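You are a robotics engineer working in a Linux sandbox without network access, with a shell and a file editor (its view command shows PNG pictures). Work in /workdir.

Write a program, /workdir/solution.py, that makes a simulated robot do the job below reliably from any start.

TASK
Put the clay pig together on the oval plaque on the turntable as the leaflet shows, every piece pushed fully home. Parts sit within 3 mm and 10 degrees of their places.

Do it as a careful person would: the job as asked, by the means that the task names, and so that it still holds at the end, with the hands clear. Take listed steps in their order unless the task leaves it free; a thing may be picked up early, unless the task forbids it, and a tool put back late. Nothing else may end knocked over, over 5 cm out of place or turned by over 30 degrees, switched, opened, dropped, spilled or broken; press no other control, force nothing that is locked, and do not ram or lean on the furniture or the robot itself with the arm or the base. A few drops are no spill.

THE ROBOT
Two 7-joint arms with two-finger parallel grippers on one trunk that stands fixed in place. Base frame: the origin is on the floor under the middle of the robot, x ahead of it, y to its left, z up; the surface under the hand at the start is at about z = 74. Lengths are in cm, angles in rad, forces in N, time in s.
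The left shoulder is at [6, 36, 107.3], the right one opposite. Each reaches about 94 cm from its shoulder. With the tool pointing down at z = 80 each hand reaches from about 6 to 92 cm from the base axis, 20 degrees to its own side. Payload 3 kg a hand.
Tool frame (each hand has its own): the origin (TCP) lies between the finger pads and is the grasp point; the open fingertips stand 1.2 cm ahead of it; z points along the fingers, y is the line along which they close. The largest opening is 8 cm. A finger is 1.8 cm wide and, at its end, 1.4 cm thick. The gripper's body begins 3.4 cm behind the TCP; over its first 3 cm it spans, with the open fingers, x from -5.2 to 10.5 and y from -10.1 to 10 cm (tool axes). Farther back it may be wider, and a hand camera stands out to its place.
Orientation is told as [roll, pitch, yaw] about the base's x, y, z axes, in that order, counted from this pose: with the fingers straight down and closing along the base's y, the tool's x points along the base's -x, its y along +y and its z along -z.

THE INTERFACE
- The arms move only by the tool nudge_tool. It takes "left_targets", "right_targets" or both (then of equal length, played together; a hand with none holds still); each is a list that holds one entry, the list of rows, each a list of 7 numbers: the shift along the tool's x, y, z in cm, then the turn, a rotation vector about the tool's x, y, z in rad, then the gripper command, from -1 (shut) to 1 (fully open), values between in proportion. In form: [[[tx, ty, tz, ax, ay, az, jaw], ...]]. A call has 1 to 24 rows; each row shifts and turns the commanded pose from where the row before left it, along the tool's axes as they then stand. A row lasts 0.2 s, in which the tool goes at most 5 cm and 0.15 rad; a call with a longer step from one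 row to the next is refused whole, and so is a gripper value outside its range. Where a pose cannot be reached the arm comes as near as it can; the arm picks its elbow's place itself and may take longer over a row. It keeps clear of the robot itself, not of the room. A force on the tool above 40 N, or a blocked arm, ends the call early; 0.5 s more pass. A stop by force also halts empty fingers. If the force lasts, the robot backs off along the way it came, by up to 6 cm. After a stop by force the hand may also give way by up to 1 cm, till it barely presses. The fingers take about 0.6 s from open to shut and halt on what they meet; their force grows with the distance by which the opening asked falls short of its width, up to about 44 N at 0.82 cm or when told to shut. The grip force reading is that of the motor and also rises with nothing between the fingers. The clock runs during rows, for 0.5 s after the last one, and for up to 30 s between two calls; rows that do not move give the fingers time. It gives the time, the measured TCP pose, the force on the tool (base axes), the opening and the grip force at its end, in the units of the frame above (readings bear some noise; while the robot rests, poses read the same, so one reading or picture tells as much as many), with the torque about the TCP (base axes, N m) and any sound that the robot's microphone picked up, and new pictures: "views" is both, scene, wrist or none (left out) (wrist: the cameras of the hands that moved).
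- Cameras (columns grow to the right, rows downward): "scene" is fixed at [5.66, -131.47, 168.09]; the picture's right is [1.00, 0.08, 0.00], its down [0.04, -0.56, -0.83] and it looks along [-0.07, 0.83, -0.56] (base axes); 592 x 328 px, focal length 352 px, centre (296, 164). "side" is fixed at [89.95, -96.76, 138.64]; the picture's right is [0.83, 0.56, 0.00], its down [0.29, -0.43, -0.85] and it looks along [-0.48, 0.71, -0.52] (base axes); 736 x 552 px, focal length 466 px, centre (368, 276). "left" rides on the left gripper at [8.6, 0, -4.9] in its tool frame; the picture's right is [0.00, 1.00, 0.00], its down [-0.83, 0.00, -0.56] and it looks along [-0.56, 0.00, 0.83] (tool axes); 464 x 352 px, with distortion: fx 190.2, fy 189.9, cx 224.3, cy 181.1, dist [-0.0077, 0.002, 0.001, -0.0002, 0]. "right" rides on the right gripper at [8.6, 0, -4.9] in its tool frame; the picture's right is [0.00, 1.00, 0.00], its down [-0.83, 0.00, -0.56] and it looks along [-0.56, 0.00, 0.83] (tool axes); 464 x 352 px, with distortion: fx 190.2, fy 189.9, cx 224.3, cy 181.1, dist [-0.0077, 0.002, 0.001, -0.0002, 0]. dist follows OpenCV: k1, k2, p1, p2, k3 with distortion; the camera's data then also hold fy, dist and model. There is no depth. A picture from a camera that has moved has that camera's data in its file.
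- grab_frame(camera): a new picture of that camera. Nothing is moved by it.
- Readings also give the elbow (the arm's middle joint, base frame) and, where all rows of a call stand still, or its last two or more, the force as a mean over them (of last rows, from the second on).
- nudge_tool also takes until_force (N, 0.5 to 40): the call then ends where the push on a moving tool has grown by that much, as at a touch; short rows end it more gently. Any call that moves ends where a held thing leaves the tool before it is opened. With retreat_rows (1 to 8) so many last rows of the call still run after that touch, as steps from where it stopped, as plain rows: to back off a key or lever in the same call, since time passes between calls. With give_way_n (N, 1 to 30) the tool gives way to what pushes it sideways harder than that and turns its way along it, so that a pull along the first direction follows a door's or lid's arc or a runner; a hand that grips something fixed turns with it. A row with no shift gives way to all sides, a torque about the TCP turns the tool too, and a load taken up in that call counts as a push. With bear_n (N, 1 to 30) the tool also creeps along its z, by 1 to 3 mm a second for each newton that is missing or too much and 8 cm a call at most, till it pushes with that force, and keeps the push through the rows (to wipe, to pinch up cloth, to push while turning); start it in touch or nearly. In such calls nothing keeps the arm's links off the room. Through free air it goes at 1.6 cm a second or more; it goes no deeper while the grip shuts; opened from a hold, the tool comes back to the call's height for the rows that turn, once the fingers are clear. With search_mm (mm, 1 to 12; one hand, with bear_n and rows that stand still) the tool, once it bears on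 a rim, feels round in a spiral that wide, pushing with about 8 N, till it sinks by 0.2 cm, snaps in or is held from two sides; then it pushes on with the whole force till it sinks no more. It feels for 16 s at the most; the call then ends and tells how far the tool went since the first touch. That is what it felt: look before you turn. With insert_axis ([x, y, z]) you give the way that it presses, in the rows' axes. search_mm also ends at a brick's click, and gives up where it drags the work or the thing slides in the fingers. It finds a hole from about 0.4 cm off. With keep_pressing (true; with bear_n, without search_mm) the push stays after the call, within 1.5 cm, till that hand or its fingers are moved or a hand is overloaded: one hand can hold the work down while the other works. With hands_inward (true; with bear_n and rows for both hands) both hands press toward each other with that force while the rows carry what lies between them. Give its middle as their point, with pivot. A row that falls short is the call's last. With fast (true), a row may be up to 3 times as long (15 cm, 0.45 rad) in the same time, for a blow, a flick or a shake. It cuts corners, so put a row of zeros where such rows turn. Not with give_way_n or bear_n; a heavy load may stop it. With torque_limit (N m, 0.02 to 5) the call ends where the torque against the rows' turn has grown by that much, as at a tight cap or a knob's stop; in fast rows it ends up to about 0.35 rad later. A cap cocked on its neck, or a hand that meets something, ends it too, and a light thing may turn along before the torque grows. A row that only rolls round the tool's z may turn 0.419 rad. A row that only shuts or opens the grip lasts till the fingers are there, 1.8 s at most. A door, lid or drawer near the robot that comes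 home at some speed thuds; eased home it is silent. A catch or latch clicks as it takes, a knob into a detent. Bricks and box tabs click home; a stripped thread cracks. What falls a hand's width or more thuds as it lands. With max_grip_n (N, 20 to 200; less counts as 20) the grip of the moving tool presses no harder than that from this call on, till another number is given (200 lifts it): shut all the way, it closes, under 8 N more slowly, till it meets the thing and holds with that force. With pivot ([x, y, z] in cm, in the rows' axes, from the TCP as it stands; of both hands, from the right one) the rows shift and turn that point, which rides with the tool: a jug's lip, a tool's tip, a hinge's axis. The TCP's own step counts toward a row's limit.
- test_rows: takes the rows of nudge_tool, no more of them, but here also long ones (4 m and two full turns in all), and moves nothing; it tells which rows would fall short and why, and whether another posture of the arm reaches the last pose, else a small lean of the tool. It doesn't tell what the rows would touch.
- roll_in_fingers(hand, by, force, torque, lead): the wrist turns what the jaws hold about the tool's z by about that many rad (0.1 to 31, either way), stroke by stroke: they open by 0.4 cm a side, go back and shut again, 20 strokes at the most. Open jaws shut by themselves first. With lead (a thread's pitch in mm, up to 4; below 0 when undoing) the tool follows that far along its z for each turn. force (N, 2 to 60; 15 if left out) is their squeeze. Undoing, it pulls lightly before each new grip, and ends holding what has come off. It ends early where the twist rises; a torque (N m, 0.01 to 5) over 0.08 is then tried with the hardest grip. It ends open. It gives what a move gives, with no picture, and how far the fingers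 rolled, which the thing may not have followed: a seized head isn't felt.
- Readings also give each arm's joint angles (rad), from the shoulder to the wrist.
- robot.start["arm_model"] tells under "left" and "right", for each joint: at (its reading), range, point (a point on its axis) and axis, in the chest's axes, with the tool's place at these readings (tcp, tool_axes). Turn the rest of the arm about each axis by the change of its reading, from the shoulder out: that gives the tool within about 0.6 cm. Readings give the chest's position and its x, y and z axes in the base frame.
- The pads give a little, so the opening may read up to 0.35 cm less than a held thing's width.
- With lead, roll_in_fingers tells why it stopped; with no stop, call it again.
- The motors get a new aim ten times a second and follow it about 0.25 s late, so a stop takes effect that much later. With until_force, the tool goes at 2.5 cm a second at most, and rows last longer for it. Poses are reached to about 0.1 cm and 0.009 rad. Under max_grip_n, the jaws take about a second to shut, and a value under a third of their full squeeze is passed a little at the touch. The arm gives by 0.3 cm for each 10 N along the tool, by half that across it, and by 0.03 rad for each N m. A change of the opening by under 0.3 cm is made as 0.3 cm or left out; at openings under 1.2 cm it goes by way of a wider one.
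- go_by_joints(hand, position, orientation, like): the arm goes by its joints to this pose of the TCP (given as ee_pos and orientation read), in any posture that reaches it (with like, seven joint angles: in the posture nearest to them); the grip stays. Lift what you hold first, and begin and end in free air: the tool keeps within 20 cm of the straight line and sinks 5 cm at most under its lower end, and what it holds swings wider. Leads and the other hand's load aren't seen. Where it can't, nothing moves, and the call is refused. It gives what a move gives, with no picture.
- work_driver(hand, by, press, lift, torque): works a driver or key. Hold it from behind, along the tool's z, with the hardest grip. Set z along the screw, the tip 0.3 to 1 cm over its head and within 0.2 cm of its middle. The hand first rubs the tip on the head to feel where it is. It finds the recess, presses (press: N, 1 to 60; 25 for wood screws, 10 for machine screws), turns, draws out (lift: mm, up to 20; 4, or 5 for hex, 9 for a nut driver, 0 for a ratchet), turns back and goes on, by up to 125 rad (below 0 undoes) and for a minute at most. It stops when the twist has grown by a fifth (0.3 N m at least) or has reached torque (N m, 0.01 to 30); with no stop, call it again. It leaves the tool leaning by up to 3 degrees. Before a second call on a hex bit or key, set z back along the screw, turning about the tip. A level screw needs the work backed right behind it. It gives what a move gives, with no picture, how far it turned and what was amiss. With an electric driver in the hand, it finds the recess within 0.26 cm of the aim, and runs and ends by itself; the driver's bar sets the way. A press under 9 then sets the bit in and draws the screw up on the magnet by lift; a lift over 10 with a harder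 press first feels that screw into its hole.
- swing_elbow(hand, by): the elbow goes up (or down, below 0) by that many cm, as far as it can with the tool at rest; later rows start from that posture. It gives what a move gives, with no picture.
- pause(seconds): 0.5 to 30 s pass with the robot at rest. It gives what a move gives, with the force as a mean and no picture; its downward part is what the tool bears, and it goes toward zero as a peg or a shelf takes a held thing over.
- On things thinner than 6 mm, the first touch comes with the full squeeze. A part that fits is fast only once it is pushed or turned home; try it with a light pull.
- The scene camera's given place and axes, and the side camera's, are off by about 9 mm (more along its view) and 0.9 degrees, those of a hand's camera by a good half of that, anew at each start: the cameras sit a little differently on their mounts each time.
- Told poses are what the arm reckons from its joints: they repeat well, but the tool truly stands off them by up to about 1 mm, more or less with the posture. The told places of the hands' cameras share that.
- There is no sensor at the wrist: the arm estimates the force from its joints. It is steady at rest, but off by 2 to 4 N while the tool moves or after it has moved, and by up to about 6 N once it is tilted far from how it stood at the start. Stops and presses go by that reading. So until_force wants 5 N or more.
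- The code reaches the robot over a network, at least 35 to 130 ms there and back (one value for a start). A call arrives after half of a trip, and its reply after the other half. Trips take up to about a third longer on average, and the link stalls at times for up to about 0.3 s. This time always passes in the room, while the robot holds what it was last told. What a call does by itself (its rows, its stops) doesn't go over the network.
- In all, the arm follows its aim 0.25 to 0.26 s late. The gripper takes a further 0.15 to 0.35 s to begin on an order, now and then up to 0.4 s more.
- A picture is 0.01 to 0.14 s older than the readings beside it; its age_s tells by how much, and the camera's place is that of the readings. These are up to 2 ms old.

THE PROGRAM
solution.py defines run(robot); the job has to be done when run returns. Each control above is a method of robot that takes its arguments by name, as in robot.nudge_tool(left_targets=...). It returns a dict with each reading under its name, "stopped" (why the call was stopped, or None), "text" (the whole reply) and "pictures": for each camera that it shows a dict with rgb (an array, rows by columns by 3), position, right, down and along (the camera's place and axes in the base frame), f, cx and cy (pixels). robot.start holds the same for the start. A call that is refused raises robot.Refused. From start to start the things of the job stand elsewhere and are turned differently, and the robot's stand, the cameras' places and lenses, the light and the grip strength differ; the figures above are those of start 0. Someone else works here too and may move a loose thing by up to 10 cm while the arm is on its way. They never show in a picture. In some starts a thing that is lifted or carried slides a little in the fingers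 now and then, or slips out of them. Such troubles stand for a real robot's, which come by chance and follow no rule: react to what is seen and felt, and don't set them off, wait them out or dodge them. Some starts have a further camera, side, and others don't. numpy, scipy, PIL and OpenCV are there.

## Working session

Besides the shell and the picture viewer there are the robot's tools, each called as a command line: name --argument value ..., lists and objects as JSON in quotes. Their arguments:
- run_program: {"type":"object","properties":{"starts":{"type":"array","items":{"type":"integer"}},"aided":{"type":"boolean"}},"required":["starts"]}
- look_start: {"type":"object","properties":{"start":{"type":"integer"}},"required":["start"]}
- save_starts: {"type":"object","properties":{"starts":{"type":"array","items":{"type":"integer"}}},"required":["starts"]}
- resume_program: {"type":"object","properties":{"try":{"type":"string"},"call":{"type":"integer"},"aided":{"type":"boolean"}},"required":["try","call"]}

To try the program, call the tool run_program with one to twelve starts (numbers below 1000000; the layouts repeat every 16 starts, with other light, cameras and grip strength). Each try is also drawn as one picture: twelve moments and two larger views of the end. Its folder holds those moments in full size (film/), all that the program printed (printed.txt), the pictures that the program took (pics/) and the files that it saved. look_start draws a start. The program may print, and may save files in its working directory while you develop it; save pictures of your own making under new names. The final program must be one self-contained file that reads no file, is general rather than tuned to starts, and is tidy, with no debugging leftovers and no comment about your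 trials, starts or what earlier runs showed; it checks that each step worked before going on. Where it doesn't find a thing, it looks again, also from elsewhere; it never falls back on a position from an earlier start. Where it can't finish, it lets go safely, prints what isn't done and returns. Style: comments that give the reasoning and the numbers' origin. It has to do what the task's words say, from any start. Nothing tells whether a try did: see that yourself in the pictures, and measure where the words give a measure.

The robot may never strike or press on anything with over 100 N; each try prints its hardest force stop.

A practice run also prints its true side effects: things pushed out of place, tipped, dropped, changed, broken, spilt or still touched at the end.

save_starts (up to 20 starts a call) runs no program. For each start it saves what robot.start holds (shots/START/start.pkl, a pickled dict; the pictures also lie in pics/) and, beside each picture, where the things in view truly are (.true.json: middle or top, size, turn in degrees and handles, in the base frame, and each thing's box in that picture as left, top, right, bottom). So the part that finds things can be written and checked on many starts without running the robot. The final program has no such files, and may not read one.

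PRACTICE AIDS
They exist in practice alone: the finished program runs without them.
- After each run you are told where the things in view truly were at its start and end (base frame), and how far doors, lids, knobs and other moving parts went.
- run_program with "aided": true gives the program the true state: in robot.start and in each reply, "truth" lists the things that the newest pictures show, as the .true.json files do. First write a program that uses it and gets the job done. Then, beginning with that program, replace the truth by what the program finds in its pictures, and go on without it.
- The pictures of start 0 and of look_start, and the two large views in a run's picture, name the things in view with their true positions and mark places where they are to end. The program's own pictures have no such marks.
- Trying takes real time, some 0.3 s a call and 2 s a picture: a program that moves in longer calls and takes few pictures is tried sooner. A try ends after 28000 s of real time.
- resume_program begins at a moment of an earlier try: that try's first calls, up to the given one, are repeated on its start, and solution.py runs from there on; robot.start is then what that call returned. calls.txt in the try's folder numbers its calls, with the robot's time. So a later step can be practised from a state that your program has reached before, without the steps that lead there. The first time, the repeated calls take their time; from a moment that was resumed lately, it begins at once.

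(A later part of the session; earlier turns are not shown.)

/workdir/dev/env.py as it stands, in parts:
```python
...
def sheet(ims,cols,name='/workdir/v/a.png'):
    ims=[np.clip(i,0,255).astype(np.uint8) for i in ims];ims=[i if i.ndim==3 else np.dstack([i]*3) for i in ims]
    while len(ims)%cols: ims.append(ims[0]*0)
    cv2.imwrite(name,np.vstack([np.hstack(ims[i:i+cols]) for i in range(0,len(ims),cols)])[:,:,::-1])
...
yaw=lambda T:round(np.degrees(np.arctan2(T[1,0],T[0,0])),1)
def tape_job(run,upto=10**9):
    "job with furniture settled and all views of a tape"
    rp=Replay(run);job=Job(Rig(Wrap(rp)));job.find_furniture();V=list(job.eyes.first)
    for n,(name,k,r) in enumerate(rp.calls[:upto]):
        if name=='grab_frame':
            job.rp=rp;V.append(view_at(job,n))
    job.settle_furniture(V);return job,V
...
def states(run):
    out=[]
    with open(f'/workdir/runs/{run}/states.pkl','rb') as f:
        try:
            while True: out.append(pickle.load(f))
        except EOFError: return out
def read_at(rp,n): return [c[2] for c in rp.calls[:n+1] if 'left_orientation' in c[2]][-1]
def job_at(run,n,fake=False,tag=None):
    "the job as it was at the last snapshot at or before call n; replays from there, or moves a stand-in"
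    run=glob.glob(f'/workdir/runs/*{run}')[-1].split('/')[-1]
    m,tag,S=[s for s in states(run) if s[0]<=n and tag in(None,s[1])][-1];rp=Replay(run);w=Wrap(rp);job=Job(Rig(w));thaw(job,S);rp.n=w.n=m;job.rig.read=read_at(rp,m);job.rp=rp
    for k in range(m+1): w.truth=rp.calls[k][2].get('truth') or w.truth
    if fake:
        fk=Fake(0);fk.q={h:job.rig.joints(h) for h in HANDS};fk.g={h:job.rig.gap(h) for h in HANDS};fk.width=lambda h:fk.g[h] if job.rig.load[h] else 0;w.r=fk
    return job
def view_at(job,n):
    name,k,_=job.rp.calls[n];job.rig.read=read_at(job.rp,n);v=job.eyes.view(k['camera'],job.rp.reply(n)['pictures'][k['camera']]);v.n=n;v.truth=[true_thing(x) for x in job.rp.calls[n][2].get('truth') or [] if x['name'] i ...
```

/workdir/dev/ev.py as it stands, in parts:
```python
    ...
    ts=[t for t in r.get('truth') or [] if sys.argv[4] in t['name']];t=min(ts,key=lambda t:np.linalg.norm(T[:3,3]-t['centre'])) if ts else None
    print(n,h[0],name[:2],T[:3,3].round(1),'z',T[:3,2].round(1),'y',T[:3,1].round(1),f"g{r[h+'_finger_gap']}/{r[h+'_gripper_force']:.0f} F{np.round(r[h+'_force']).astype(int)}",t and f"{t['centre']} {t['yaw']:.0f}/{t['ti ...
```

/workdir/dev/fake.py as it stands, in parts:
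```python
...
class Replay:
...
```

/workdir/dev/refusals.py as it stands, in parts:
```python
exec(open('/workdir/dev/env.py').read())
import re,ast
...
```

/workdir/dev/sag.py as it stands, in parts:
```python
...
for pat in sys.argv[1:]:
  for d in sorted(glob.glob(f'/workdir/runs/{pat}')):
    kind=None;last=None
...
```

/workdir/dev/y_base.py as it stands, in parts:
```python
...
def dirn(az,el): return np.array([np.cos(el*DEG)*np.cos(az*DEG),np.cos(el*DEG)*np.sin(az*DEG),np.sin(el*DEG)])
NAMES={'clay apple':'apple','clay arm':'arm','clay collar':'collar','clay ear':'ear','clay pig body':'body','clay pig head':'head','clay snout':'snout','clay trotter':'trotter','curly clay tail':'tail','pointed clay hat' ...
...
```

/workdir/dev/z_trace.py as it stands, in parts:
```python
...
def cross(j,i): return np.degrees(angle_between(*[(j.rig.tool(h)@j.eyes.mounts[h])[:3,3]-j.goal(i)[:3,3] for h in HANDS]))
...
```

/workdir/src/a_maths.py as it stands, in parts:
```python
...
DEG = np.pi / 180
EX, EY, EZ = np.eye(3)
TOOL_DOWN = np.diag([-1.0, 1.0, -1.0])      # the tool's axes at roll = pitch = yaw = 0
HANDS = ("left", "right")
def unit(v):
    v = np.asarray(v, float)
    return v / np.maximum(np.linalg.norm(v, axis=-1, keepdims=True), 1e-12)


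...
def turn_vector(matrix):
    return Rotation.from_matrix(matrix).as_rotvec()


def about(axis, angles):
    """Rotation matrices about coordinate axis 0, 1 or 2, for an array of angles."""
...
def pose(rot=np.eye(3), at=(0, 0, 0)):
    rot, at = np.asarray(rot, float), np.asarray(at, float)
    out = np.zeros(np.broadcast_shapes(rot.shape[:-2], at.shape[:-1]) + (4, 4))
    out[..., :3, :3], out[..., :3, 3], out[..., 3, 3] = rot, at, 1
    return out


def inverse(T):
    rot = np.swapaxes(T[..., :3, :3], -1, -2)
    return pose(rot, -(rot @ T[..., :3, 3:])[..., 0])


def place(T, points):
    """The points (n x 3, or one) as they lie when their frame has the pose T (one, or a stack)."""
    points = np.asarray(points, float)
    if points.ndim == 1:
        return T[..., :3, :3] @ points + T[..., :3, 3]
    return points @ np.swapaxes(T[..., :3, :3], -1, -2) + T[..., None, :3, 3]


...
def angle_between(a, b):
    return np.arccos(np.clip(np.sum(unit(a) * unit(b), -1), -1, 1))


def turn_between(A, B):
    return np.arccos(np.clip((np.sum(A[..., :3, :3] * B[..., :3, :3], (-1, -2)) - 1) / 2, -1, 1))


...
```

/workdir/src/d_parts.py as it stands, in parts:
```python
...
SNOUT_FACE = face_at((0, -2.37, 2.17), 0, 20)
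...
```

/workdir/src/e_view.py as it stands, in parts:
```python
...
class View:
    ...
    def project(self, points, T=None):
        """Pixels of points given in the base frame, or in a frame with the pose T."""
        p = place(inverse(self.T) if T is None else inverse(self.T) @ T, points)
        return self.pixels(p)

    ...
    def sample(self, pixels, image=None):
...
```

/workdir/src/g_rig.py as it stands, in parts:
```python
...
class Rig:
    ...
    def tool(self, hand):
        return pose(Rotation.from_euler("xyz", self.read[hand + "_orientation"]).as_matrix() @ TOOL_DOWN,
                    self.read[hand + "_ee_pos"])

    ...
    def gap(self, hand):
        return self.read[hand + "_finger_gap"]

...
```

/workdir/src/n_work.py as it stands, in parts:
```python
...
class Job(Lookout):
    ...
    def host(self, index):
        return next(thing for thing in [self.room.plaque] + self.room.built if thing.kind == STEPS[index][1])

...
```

```bash
cd /workdir && export OPENBLAS_NUM_THREADS=1 && cat > dev/show_snout.py <<'E'
# rectified snout face from the best late views of each run
exec(open('/workdir/dev/env.py').read())
ims=[]
for run in sys.argv[1:]:
    job=job_at(run,10**6);sn=[t for t in job.room.built if t.kind=='snout']
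    if not sn: continue
    sn=sn[0];V=[];first=[n for n,t,S in states(glob.glob(f'/workdir/runs/*{run}')[-1].split('/')[-1]) if t=='advance' and any(k=='snout' for k,_ in S['built'])][0]
    for n in range(first-6,min(len(job.rp.calls),first+300)):
        if job.rp.calls[n][0]=='grab_frame':
            job.rig.read=read_at(job.rp,n);h=job.rp.calls[n][1]['camera'];T=job.rig.tool(h)@job.eyes.mounts[h];p=place(sn.T,1.46*EZ);d=T[:3,3]-p;f=unit(d)@sn.T[:3,2]
            if f>0.55 and angle_between(-d,T[:3,2])<.75: V.append((f/np.linalg.norm(d),n))
    for _,n in sorted(V)[::-1][:3]+[(0,None)]*(3-min(3,len(V))):
        if n is None: ims.append(np.zeros((200,200,3)));continue
        v=view_at(job,n);H=[t for t in v.truth if t.kind=='head'];G=(H[0].T if H else job.host(9).T)@SNOUT_FACE@pose(about(0,9*DEG));y,x=np.mgrid[2.5:-2.5:200j,-2.5:2.5:200j]
        im=v.sample(v.project(np.dstack([x,y,0*x+1.46]),G)).clip(0,255).astype(np.uint8).copy();cv2.putText(im,f'{run[-8:]} {n}',(2,12),0,.4,(255,0,0));ims.append(im)
sheet(ims,6)
E
python3 dev/show_snout.py 018_start1 018_start2 018_start3 018_start4 018_start7 017_start6
```

```text
(no output)
```

View /workdir/v/a.png

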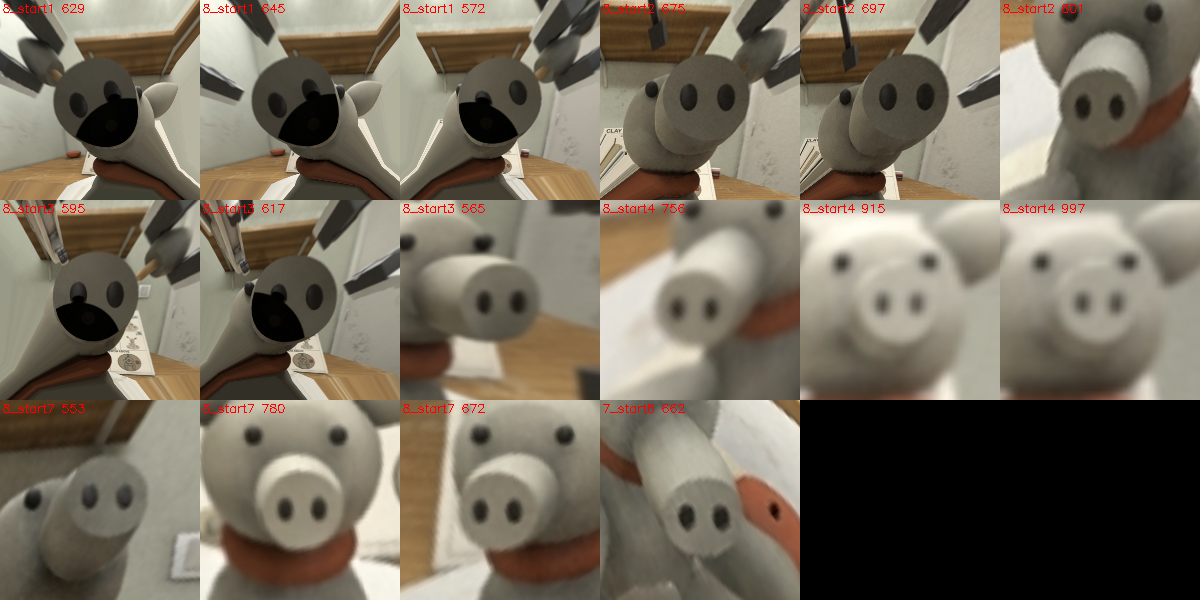

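```bash
cd /workdir && ./lg 018_start1 503 547 -v | grep -E "OFF|load|tokens|plan|confirm" | cut -c1-200; cat src/a_maths.py | sed -n 1,104p; cat src/c_solid.py
```

```text
tokens True
confirm snout [43.87 -26.4 76.85] [0 0 1] [err snout [0.7 0 0.7] 0d x0]
plan_move 7.1s left snout c6.1 w2.2 op3.9 pick el90/az-167/cam75 c0.6 seat el20/az2/cam95 c1.9
confirm snout [43.8 -26.5 76.85] [0 0 1] [err snout [-0 -1 0.7] 0d x0]
load [-0.02 0 1.39] [-0.02 -0 -1] [err snout [-0.4 -0.7 1.4] 1d x1]
plan_seat 0.0s el20/az1/cam94 c2.1
tokens True
load [0.05 -0 1.44] [-0.02 -0 -1] [err snout [-11.7 -0.6 0.3] 140d x174]
OFF [-1.5 0.6 31.9] [-0 -0 -4] 1.2s n2 x118 [err head [-0.9 0.9 0.1] 0d x0] TRUE [-1.9 -0.1 31.7] 0d
load [0.06 -0 1.46] [-0.02 -0 -1] [err snout [-10.7 -0.4 0.2] 140d x175]
OFF [-0.4 -0.2 15.8] [-0 0 -0] 1.1s n2 x123 [err head [-0.9 0.8 0.1] 0d x0] TRUE [-0.4 -0.9 16.6] 0d
load [0.06 -0 1.46] [-0.02 -0 -1] [err snout [-11 -0.1 0.5] 140d x175]
OFF [-0.3 -0.2 7.5] [-0 -0 -0] 0.8s n2 x126 [err head [-0.9 0.9 0.1] 0d x0] TRUE [-0.2 -1 8] 0d
load [0.06 -0 1.45] [-0.02 -0 -1] [err snout [-10.8 -0.2 0] 140d x175]
OFF [-0.4 -0.3 3.3] [-0 -1 -1] 1.3s n2 x127 [err head [-0.7 1 0.1] 0d x1] TRUE [-0 -0.6 3.9] 0d
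load [0.07 -0 1.45] [-0.02 -0 -1] [err snout [-11.1 -0.4 0.1] 140d x175]
OFF [-0.3 -0.4 0.9] [-0 -1 -1] 1.2s n2 x128 [err head [-1.6 0.9 0.1] 0d x1] TRUE [0.1 -0.9 1.7] 0d
load [0.07 -0 1.44] [-0.02 -0 -1] [err snout [-11 -0.1 -0] 140d x175]
OFF [-0.6 -0.5 0.8] [0 -1 -0] 0.8s n2 x128 [err head [-0.6 0.9 0.1] 0d x1] TRUE [0.1 -0.5 0.8] 0d
import collections
import contextlib
import functools
import itertools
from dataclasses import dataclass, field

import cv2
import numpy as np
from scipy import interpolate, linalg, ndimage, optimize
from scipy.sparse.csgraph import shortest_path
from scipy.spatial import ConvexHull
from scipy.spatial.transform import Rotation

# ----------------------------------------------------------------------------------------------
# Poses: 4 x 4 matrices, cm and rad
# ----------------------------------------------------------------------------------------------
DEG = np.pi / 180
EX, EY, EZ = np.eye(3)
TOOL_DOWN = np.diag([-1.0, 1.0, -1.0])      # the tool's axes at roll = pitch = yaw = 0
HANDS = ("left", "right")


def unit(v):
    v = np.asarray(v, float)
    return v / np.maximum(np.linalg.norm(v, axis=-1, keepdims=True), 1e-12)


def grid(*axes):
    """All combinations of the values on the axes, one to a row."""
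    return np.stack(np.meshgrid(*axes, indexing="ij"), -1).reshape(-1, len(axes))


def turn(vector):
    return Rotation.from_rotvec(np.asarray(vector, float)).as_matrix()


def turn_vector(matrix):
    return Rotation.from_matrix(matrix).as_rotvec()


def about(axis, angles):
    """Rotation matrices about coordinate axis 0, 1 or 2, for an array of angles."""
    angles = np.asarray(angles, float)
    i, j = (axis + 1) % 3, (axis + 2) % 3
    out = np.zeros(angles.shape + (3, 3))
    out[..., axis, axis] = 1
    out[..., i, i] = out[..., j, j] = np.cos(angles)
    out[..., j, i] = np.sin(angles)
    out[..., i, j] = -out[..., j, i]
    return out


def pose(rot=np.eye(3), at=(0, 0, 0)):
    rot, at = np.asarray(rot, float), np.asarray(at, float)
    out = np.zeros(np.broadcast_shapes(rot.shape[:-2], at.shape[:-1]) + (4, 4))
    out[..., :3, :3], out[..., :3, 3], out[..., 3, 3] = rot, at, 1
    return out


def inverse(T):
    rot = np.swapaxes(T[..., :3, :3], -1, -2)
    return pose(rot, -(rot @ T[..., :3, 3:])[..., 0])


def place(T, points):
    """The points (n x 3, or one) as they lie when their frame has the pose T (one, or a stack)."""
    points = np.asarray(points, float)
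    if points.ndim == 1:
        return T[..., :3, :3] @ points + T[..., :3, 3]
    return points @ np.swapaxes(T[..., :3, :3], -1, -2) + T[..., None, :3, 3]


def shifted(T, by):
    out = np.array(T)
    out[..., :3, 3] += by
    return out


def frame_from(z, x_near):
    """Axes with the given z, and x as near as may be to x_near."""
    z = unit(z)
    y = unit(np.cross(z, x_near))
    return np.stack([np.cross(y, z), y, np.broadcast_to(z, y.shape)], -1)


def angle_between(a, b):
    return np.arccos(np.clip(np.sum(unit(a) * unit(b), -1), -1, 1))


def turn_between(A, B):
    return np.arccos(np.clip((np.sum(A[..., :3, :3] * B[..., :3, :3], (-1, -2)) - 1) / 2, -1, 1))


def wrap(angle):
    return (angle + np.pi) % (2 * np.pi) - np.pi


def blend(A, B, shares):
    """Poses on the straight way from A to B."""
    shares = np.asarray(shares, float)[:, None]
    swing = turn_vector(A[:3, :3].T @ B[:3, :3])
    return pose(A[:3, :3] @ turn(shares * swing), A[:3, 3] + shares * (B[:3, 3] - A[:3, 3]))


# ----------------------------------------------------------------------------------------------
# Shapes: every thing is a few convex solids, each of one colour
# ----------------------------------------------------------------------------------------------
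def skin_of(triangles, spacing):
    """Points on the triangles, one to each cell of a grid that fine."""
    n = int(np.linalg.norm(triangles - np.roll(triangles, 1, 1), axis=2).max() / spacing) + 1
    shares = np.array([(i, j, n - i - j) for i in range(n + 1) for j in range(n + 1 - i)]) / n
    points = np.r_[triangles.reshape(-1, 3), (shares @ triangles).reshape(-1, 3)]
    return points[np.unique(np.round(points / spacing), axis=0, return_index=True)[1]].astype(np.float32)


class Solid:
    def __init__(self, points, colour):
        hull = ConvexHull(points)
        self.points, self.colour = np.asarray(points, float)[hull.vertices], colour
        self.planes = np.unique(hull.equations.round(5), axis=0).astype(np.float32)
        self.middle = (self.points.min(0) + self.points.max(0)) / 2
        self.radius = np.linalg.norm(self.points - self.middle, axis=1).max()
        self.skin = skin_of(hull.points[hull.simplices], 0.3 if self.radius < 6 else 0.6)

    def outside(self, points):
        """Roughly how far the points lie outside it; below zero inside."""
        return (points @ self.planes[:, :3].T + self.planes[:, 3]).max(-1)

    def entry(self, origin, rays):
        """How far along each unit ray from origin the solid begins; infinite where it is missed."""
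        out = np.full(len(rays), np.inf)
        along = rays @ (self.middle - origin)
        hits = np.flatnonzero(np.sum((self.middle - origin) ** 2) - along ** 2 < self.radius ** 2)
        depths = -np.float32(self.planes[:, :3] @ origin + self.planes[:, 3])
        for near in np.array_split(hits, len(hits) * len(depths) // 100000 + 1) if len(hits) else ():
            slope = np.float32(rays[near]) @ self.planes[:, :3].T
            t = depths / np.where(slope == 0, 1e-12, slope)
            first, last = np.where(slope < 0, t, -np.inf).max(1), np.where(slope >= 0, t, np.inf).min(1)
            out[near] = np.where((first < last) & (last > 0), first, np.inf)
        return out


def lathe(profile, stretch=1.0, sides=28, rings=0):
    """Points of a shape turned about z from (height, radius) pairs; stretch scales its y."""
    z, r = np.array(profile, float).T
    if rings:
        steps = np.linspace(0, len(z) - 1, rings)
        z, r = interpolate.CubicSpline(np.arange(len(z)), np.c_[z, r])(steps).T
    a = 2 * np.pi * np.arange(sides) / sides
    return np.stack([np.outer(r, np.cos(a)), stretch * np.outer(r, np.sin(a)),
                     np.outer(z, np.ones(sides))], -1).reshape(-1, 3)


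def ball(at, radii):
    a = np.linspace(0.15, np.pi - 0.15, 7)
    return lathe(np.c_[np.cos(a), np.sin(a)], sides=12) * radii * 1.015 + at


def box(low, high):
    return np.array(list(itertools.product(*zip(low, high))), float)


def cut(points, faces):
    """The points, with those beyond the faces (poses, z outward) drawn in toward the middle."""
    centre = points.mean(0)
    for face in faces:
        over = (points - centre) @ face[:3, 2] / ((face[:3, 3] - centre) @ face[:3, 2])
        points = centre + (points - centre) / np.maximum(over, 1)[:, None]
    return points


def mark(face, radius, stretch=1.0, sides=14):
    """A dark spot on a face: the mouth of a hole or a painted mark."""
    return Solid(place(face, lathe([(0, radius), (0.03, radius)], stretch, sides)), "dark")


def face_at(at, azimuth, elevation):
    """A face of the pig, which looks along -y; azimuth 90 is its +x side (degrees). The face's z
    points outward and its x lies level, or across the pig where it faces sideways or up."""
    a, e = azimuth * DEG, elevation * DEG
    out = np.array([np.sin(a) * np.cos(e), -np.cos(a) * np.cos(e), np.sin(e)])
    return pose(frame_from(out, EX), at)


@dataclass(eq=False)
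class Thing:
    kind: str
    solids: list
    T: np.ndarray


def carry(things, T):
    """Moves the things as one, so that the first has the pose T."""
    move = T @ inverse(things[0].T)
    for thing in things[1:]:
        thing.T = move @ thing.T
    things[0].T = T
```

```bash
cd /workdir && export OPENBLAS_NUM_THREADS=1 && cat > /tmp/a.py <<'E'
exec(open('/workdir/dev/env.py').read())
job=job_at('018_start1',521,tag='advance');ims=[];L=job.rig.load['left'].T
for n in range(514,543):
    if job.rp.calls[n][0]=='grab_frame' and job.rp.calls[n][1]['camera']=='left':
        v=view_at(job,n);im=cv2.resize(v.rgb[225:352,160:290].clip(0,255).astype(np.uint8),None,fx=2.2,fy=2.2,interpolation=cv2.INTER_CUBIC);cv2.putText(im,str(n),(2,12),0,.5,(255,0,0));ims.append(im)
        print(n,[ (t['yaw'],t['tilt']) for t in job.rp.calls[n][2]['truth'] if 'snout' in t['name']], yaw(job.rig.tool('left')@L))
sheet(ims,4)
E
python3 /tmp/a.py
```

```text
516 [(65.0, 0)] 65.0
520 [(66.0, 0)] 65.0
525 [(96.0, 70)] 91.8
528 [(97.0, 70)] 93.3
531 [(97.0, 70)] 93.3
534 [(97.0, 70)] 93.3
537 [(97.0, 70)] 93.3
540 [(97.0, 70)] 93.3
```

View /workdir/v/a.png

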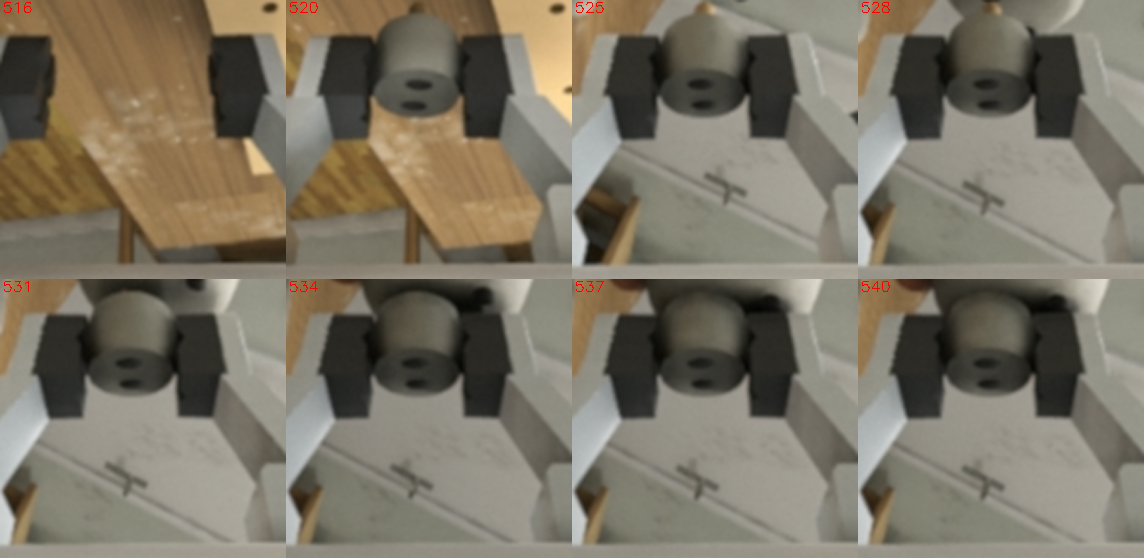

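```bash
cd /workdir && export OPENBLAS_NUM_THREADS=1 && cat > dev/slides.py <<'E'
# changes of the held part's true pose in the tool frame
exec(open('/workdir/dev/env.py').read())
def tool(r,h): return pose(Rotation.from_euler('xyz',r[h+'_orientation']).as_matrix()@TOOL_DOWN,r[h+'_ee_pos'])
def rots(t):
    "all rotations with the told azimuth of x and tilt of z"
    out=[]
    for e in np.arange(-90,90.1,.5)*DEG:
        x=dirn(t['yaw'],e/DEG);u=unit(EZ-x*x[2]);w=np.cross(x,u);c=np.cos(t['tilt']*DEG)/max(u[2],1e-6)
        if abs(c)<=1.003:
            c=np.clip(c,-1,1)
            for s in(1,-1): z=c*u+s*np.sqrt(1-c*c)*w;out.append(np.c_[x,np.cross(z,x),z])
    return np.array(out)
for pat in sys.argv[1:]:
  for d in sorted(glob.glob(f'/workdir/runs/{pat}')):
    run=d.split('/')[-1];rp=Replay(run);prev={h:None for h in HANDS};lifts=0;out=[]
    for n,(name,k,r) in enumerate(rp.calls):
        rd=read_at(rp,n)
        if 'left the tool' in (r.get('stopped') or '') : out.append(f'{n}:DROP')
        for h in HANDS:
            if not(rd[h+'_gripper_force']>10 and rd[h+'_finger_gap']>.5): prev[h]=None;continue
            if name!='grab_frame' or not r.get('truth'): continue
            T=tool(rd,h);c=[t for t in r['truth'] if t['name'] in NAMES and np.linalg.norm(t['centre']-T[:3,3])<2.6 and 'plaque' not in t['name']]
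            if not c: continue
            t=min(c,key=lambda t:np.linalg.norm(t['centre']-T[:3,3]));p=place(inverse(T),t['centre']);R=T[:3,:3].T@rots(t)
            if prev[h] is None: lifts+=1
            else:
                p0,R0,m=prev[h];A=turn_between(R0[:,None],R[None]);i,j=np.unravel_index(A.argmin(),A.shape)
                if np.linalg.norm(p-p0)>.2 or A.min()>2.5*DEG: out.append(f"{m}-{n} {NAMES[t['name']]} d{((p-p0)*10).round().astype(int)} r{np.degrees(turn_vector(R[j]@R0[i].T)).round().astype(int)} up{T[2,:3].round(1)}".replace('  ',' '))
                R=R[A.min(0)<A.min()+2*DEG]
            prev[h]=(p,R,n)
    print(run,lifts,'lifts;',' | '.join(out))
E
python3 dev/slides.py '016_*' '017_*' '018_*'
```

```text
016_start1 6 lifts; 
016_start2 18 lifts; 128-130 trotter d[0 0 2] r[ 0 -1 -1] up[ 0. -0. -1.] | 217-221 trotter d[ 1 -1 4] r[ 0 -1 -1] up[ 0. -0. -1.] | 248-254 arm d[-3 0 1] r[ 0 -1 0] up[-0.2 0.2 -1. ] | 274-277 tail d[2 1 1] r[-2 1 0] up[ 0. 0. -1.] | 346-351 collar d[2 0 5] r[0 0 1] up[-0. 0. -1.]
016_start3 16 lifts; 130-133 trotter d[ 1 -1 1] r[0 0 0] up[ 0.1 0. -1. ] | 154-158 trotter d[-1 1 0] r[ -1 -10 -2] up[ 0.8 0. -0.6] | 354-357 collar d[ 0 -1 2] r[ 0 0 13] up[-0. -0. -1.] | 454-459 snout d[-1 -2 -1] r[0 0 0] up[-0.4 0.2 -0.9] | 492-498 ear d[ 0 -3 0] r[0 1 0] up[-0.7 0.8 -0. ] | 549-555 ear d[-2 2 0] r[ 0 -2 0] up[ 0.7 0.7 -0. ]
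016_start5 17 lifts; 267-269 arm d[-1 0 0] r[-1 7 1] up[-0.2 0. -1. ] | 442-444 ear d[0 1 1] r[0 4 0] up[-0.7 0.7 0.1] | 445-447 ear d[ 1 -1 0] r[ 0 -4 0] up[-0.7 0.8 0. ] | 517-519 ear d[0 0 1] r[0 3 1] up[ 0.6 0.8 -0. ]
016_start6 16 lifts; 104-107 apple d[ 0 1 -2] r[-1 0 2] up[ 0. 0. -1.] | 446-448 ear d[0 1 1] r[ 0 2 -1] up[-0.7 0.7 -0.1] | 471-473 ear d[3 0 0] r[0 0 0] up[ 0. 0. -1.]
016_start8 20 lifts; 83-88 apple d[-1 1 -1] r[-1 0 14] up[-0. -0. -1.] | 185-189 arm d[-3 0 0] r[0 0 0] up[-0.1 0.1 -1. ] | 478-482 tail d[1 0 0] r[-3 1 4] up[ 0.2 -0.3 -0.9] | 482-484 tail d[-1 0 0] r[-1 2 2] up[ 0.2 -0.3 -0.9] | 486-488 tail d[0 0 0] r[-2 2 3] up[ 0.1 -0.4 -0.9] | 577-584 ear d[-1 0 5] r[0 1 1] up[-0.7 0.8 0. ] | 586-588 ear d[-1 0 0] r[ 0 -4 0] up[-0.6 0.8 -0. ] | 589-591 ear d[0 0 0] r[0 2 0] up[-0.6 0.8 -0. ] | 612-615 ear d[1 1 3] r[0 0 2] up[-0. -0. -1.]
017_start1 6 lifts; 
017_start2 16 lifts; 432:DROP
017_start3 11 lifts; 47:DROP | 66-70 body d[-2 1 3] r[0 0 0] up[ 0.7 -0. -0.7] | 189-192 trotter d[0 1 0] r[ 0 -3 -2] up[ 0.8 0. -0.6] | 345-353 arm d[2 0 1] r[0 0 0] up[-0.1 -0.1 -1. ] | 656-658 tail d[ 0 0 -1] r[ 2 5 -2] up[ 0.1 -0.4 -0.9]
017_start6 16 lifts; 155-161 trotter d[0 0 3] r[ 0 -1 -1] up[ 0.1 -0. -1. ] | 438-444 arm d[-2 0 0] r[ 0 -1 0] up[-0.1 0.1 -1. ] | 636-642 snout d[ 0 -1 -2] r[0 0 0] up[ 0.8 0.5 -0.3] | 749-754 ear d[0 0 2] r[ 0 0 -1] up[-0.7 -0.8 0. ]
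017_start7 1 lifts; 
017_start9 20 lifts; 318-324 trotter d[0 0 0] r[ 0 0 -5] up[ 0. -0. -1.] | 326-329 trotter d[-1 1 0] r[ 0  0 -54] up[-0. -0. -1.]
018_start0 13 lifts; 
018_start1 16 lifts; 189-194 trotter d[0 0 3] r[ 1 -1 0] up[ 0.8 -0. -0.7] | 214-217 trotter d[-1 1 0] r[ 2 -10  1] up[ 0.8 0. -0.7] | 237:DROP | 359-361 arm d[ 0 0 -1] r[-1 3 0] up[ 0.8 0.4 -0.4] | 478-483 head d[0 0 0] r[ 0 0 -5] up[-0. 0. -1.] | 622-628 ear d[-1 0 -1] r[0 3 0] up[-0.7 -0.8 0. ]
018_start2 17 lifts; 90-96 apple d[-1 0 -3] r[ 1 -1 1] up[-0. -0. -1.] | 202-208 trotter d[ 0 -1 3] r[0 1 0] up[ 0.8 -0. -0.6] | 228-231 trotter d[ 1 0 -1] r[0 0 3] up[ 0.8 0. -0.7] | 403-408 collar d[2 0 0] r[0 0 6] up[-0. 0. -1.] | 544-550 head d[ 0 -1 6] r[0 0 0] up[ 0. 0. -1.] | 608-614 snout d[0 0 0] r[ 3 5 -3] up[ 0.4 0.8 -0.3] | 616-621 snout d[1 0 1] r[-4 -1 -9] up[-0.7 0.7 -0.3] | 623-627 snout d[0 0 0] r[ 3 -2 0] up[ 0.6 0.7 -0.4] | 668-674 ear d[3 0 2] r[ 0 -1 1] up[-0.7 0.8 -0. ] | 711:DROP | 730-736 ear d[0 0 0] r[ 0 -4 0] up[0.7 0.7 0. ]
018_start3 17 lifts; 92-100 apple d[-2 -1 0] r[0 0 0] up[-0. -0. -1.] | 235-240 trotter d[1 1 0] r[-1 -8 -1] up[ 0.8 0. -0.6] | 429-434 collar d[-1 0 1] r[ 0 0 -8] up[-0. -0. -1.] | 505-510 head d[0 0 4] r[0 0 0] up[ 0. 0. -1.] | 539-545 snout d[-1 0 -2] r[0 0 0] up[ 0.  0.9 -0.3] | 589-594 ear d[ 0 -2 -1] r[0 1 0] up[-0.6 0.8 -0. ] | 649-654 ear d[-2 -1 -1] r[0 4 0] up[ 0.7 0.8 -0. ]
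018_start4 16 lifts; 167:DROP | 298:DROP | 322-324 hat d[-1 0 0] r[-2 -1 3] up[ 0.6 0. -0.8] | 438:DROP
018_start7 17 lifts; 615-617 ear d[0 0 4] r[ 0 -1 0] up[ 0. 0. -1.] | 698-703 ear d[0 0 0] r[ 0 -4 0] up[-0.6 -0.8 0. ]
```

```bash
cd /workdir; wc -l src/* dev/*.py; cat build_x
```

```text
   104 src/a_maths.py
    89 src/b_kin.py
    95 src/c_solid.py
   108 src/d_parts.py
   276 src/e_view.py
   184 src/f_room.py
   239 src/g_rig.py
   330 src/h_plan.py
    84 src/i_scene.py
   109 src/j_eyes.py
   258 src/k_find.py
   120 src/m_job.py
   372 src/n_work.py
    62 dev/base.py
    25 dev/bench.py
    40 dev/cal1.py
    11 dev/collect.py
    17 dev/e1.py
     5 dev/e10.py
     9 dev/e11.py
    18 dev/e12.py
    11 dev/e2.py
    20 dev/e3.py
    33 dev/e4.py
    25 dev/e5.py
    21 dev/e6.py
    11 dev/e7.py
    14 dev/e8.py
    14 dev/e9.py
     4 dev/ed.py
    57 dev/env.py
     9 dev/ev.py
    28 dev/events.py
    49 dev/fake.py
    34 dev/geo.py
    10 dev/hard.py
     9 dev/lay2.py
    20 dev/layouts.py
    45 dev/meas1.py
    12 dev/mk_bench.py
    22 dev/mk_tape.py
     6 dev/mont.py
    17 dev/ortho0.py
    41 dev/plan_all.py
    15 dev/refusals.py
    11 dev/sag.py
    36 dev/sf1.py
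    26 dev/sf2.py
    11 dev/shape_data.py
    44 dev/shape_fit.py
    73 dev/shapefit.py
    12 dev/show_gauge.py
    16 dev/show_snout.py
    31 dev/slides.py
    20 dev/sph.py
    24 dev/t_cleft.py
    20 dev/t_find.py
    19 dev/t_kin.py
    27 dev/t_off.py
    55 dev/x_base.py
    46 dev/y_base.py
    64 dev/z_trace.py
  3617 total
#!/bin/bash
cd /workdir; cat src/[a-w]_*.py dev/y_base.py dev/z_trace.py dev/$1.py > solution.py
```

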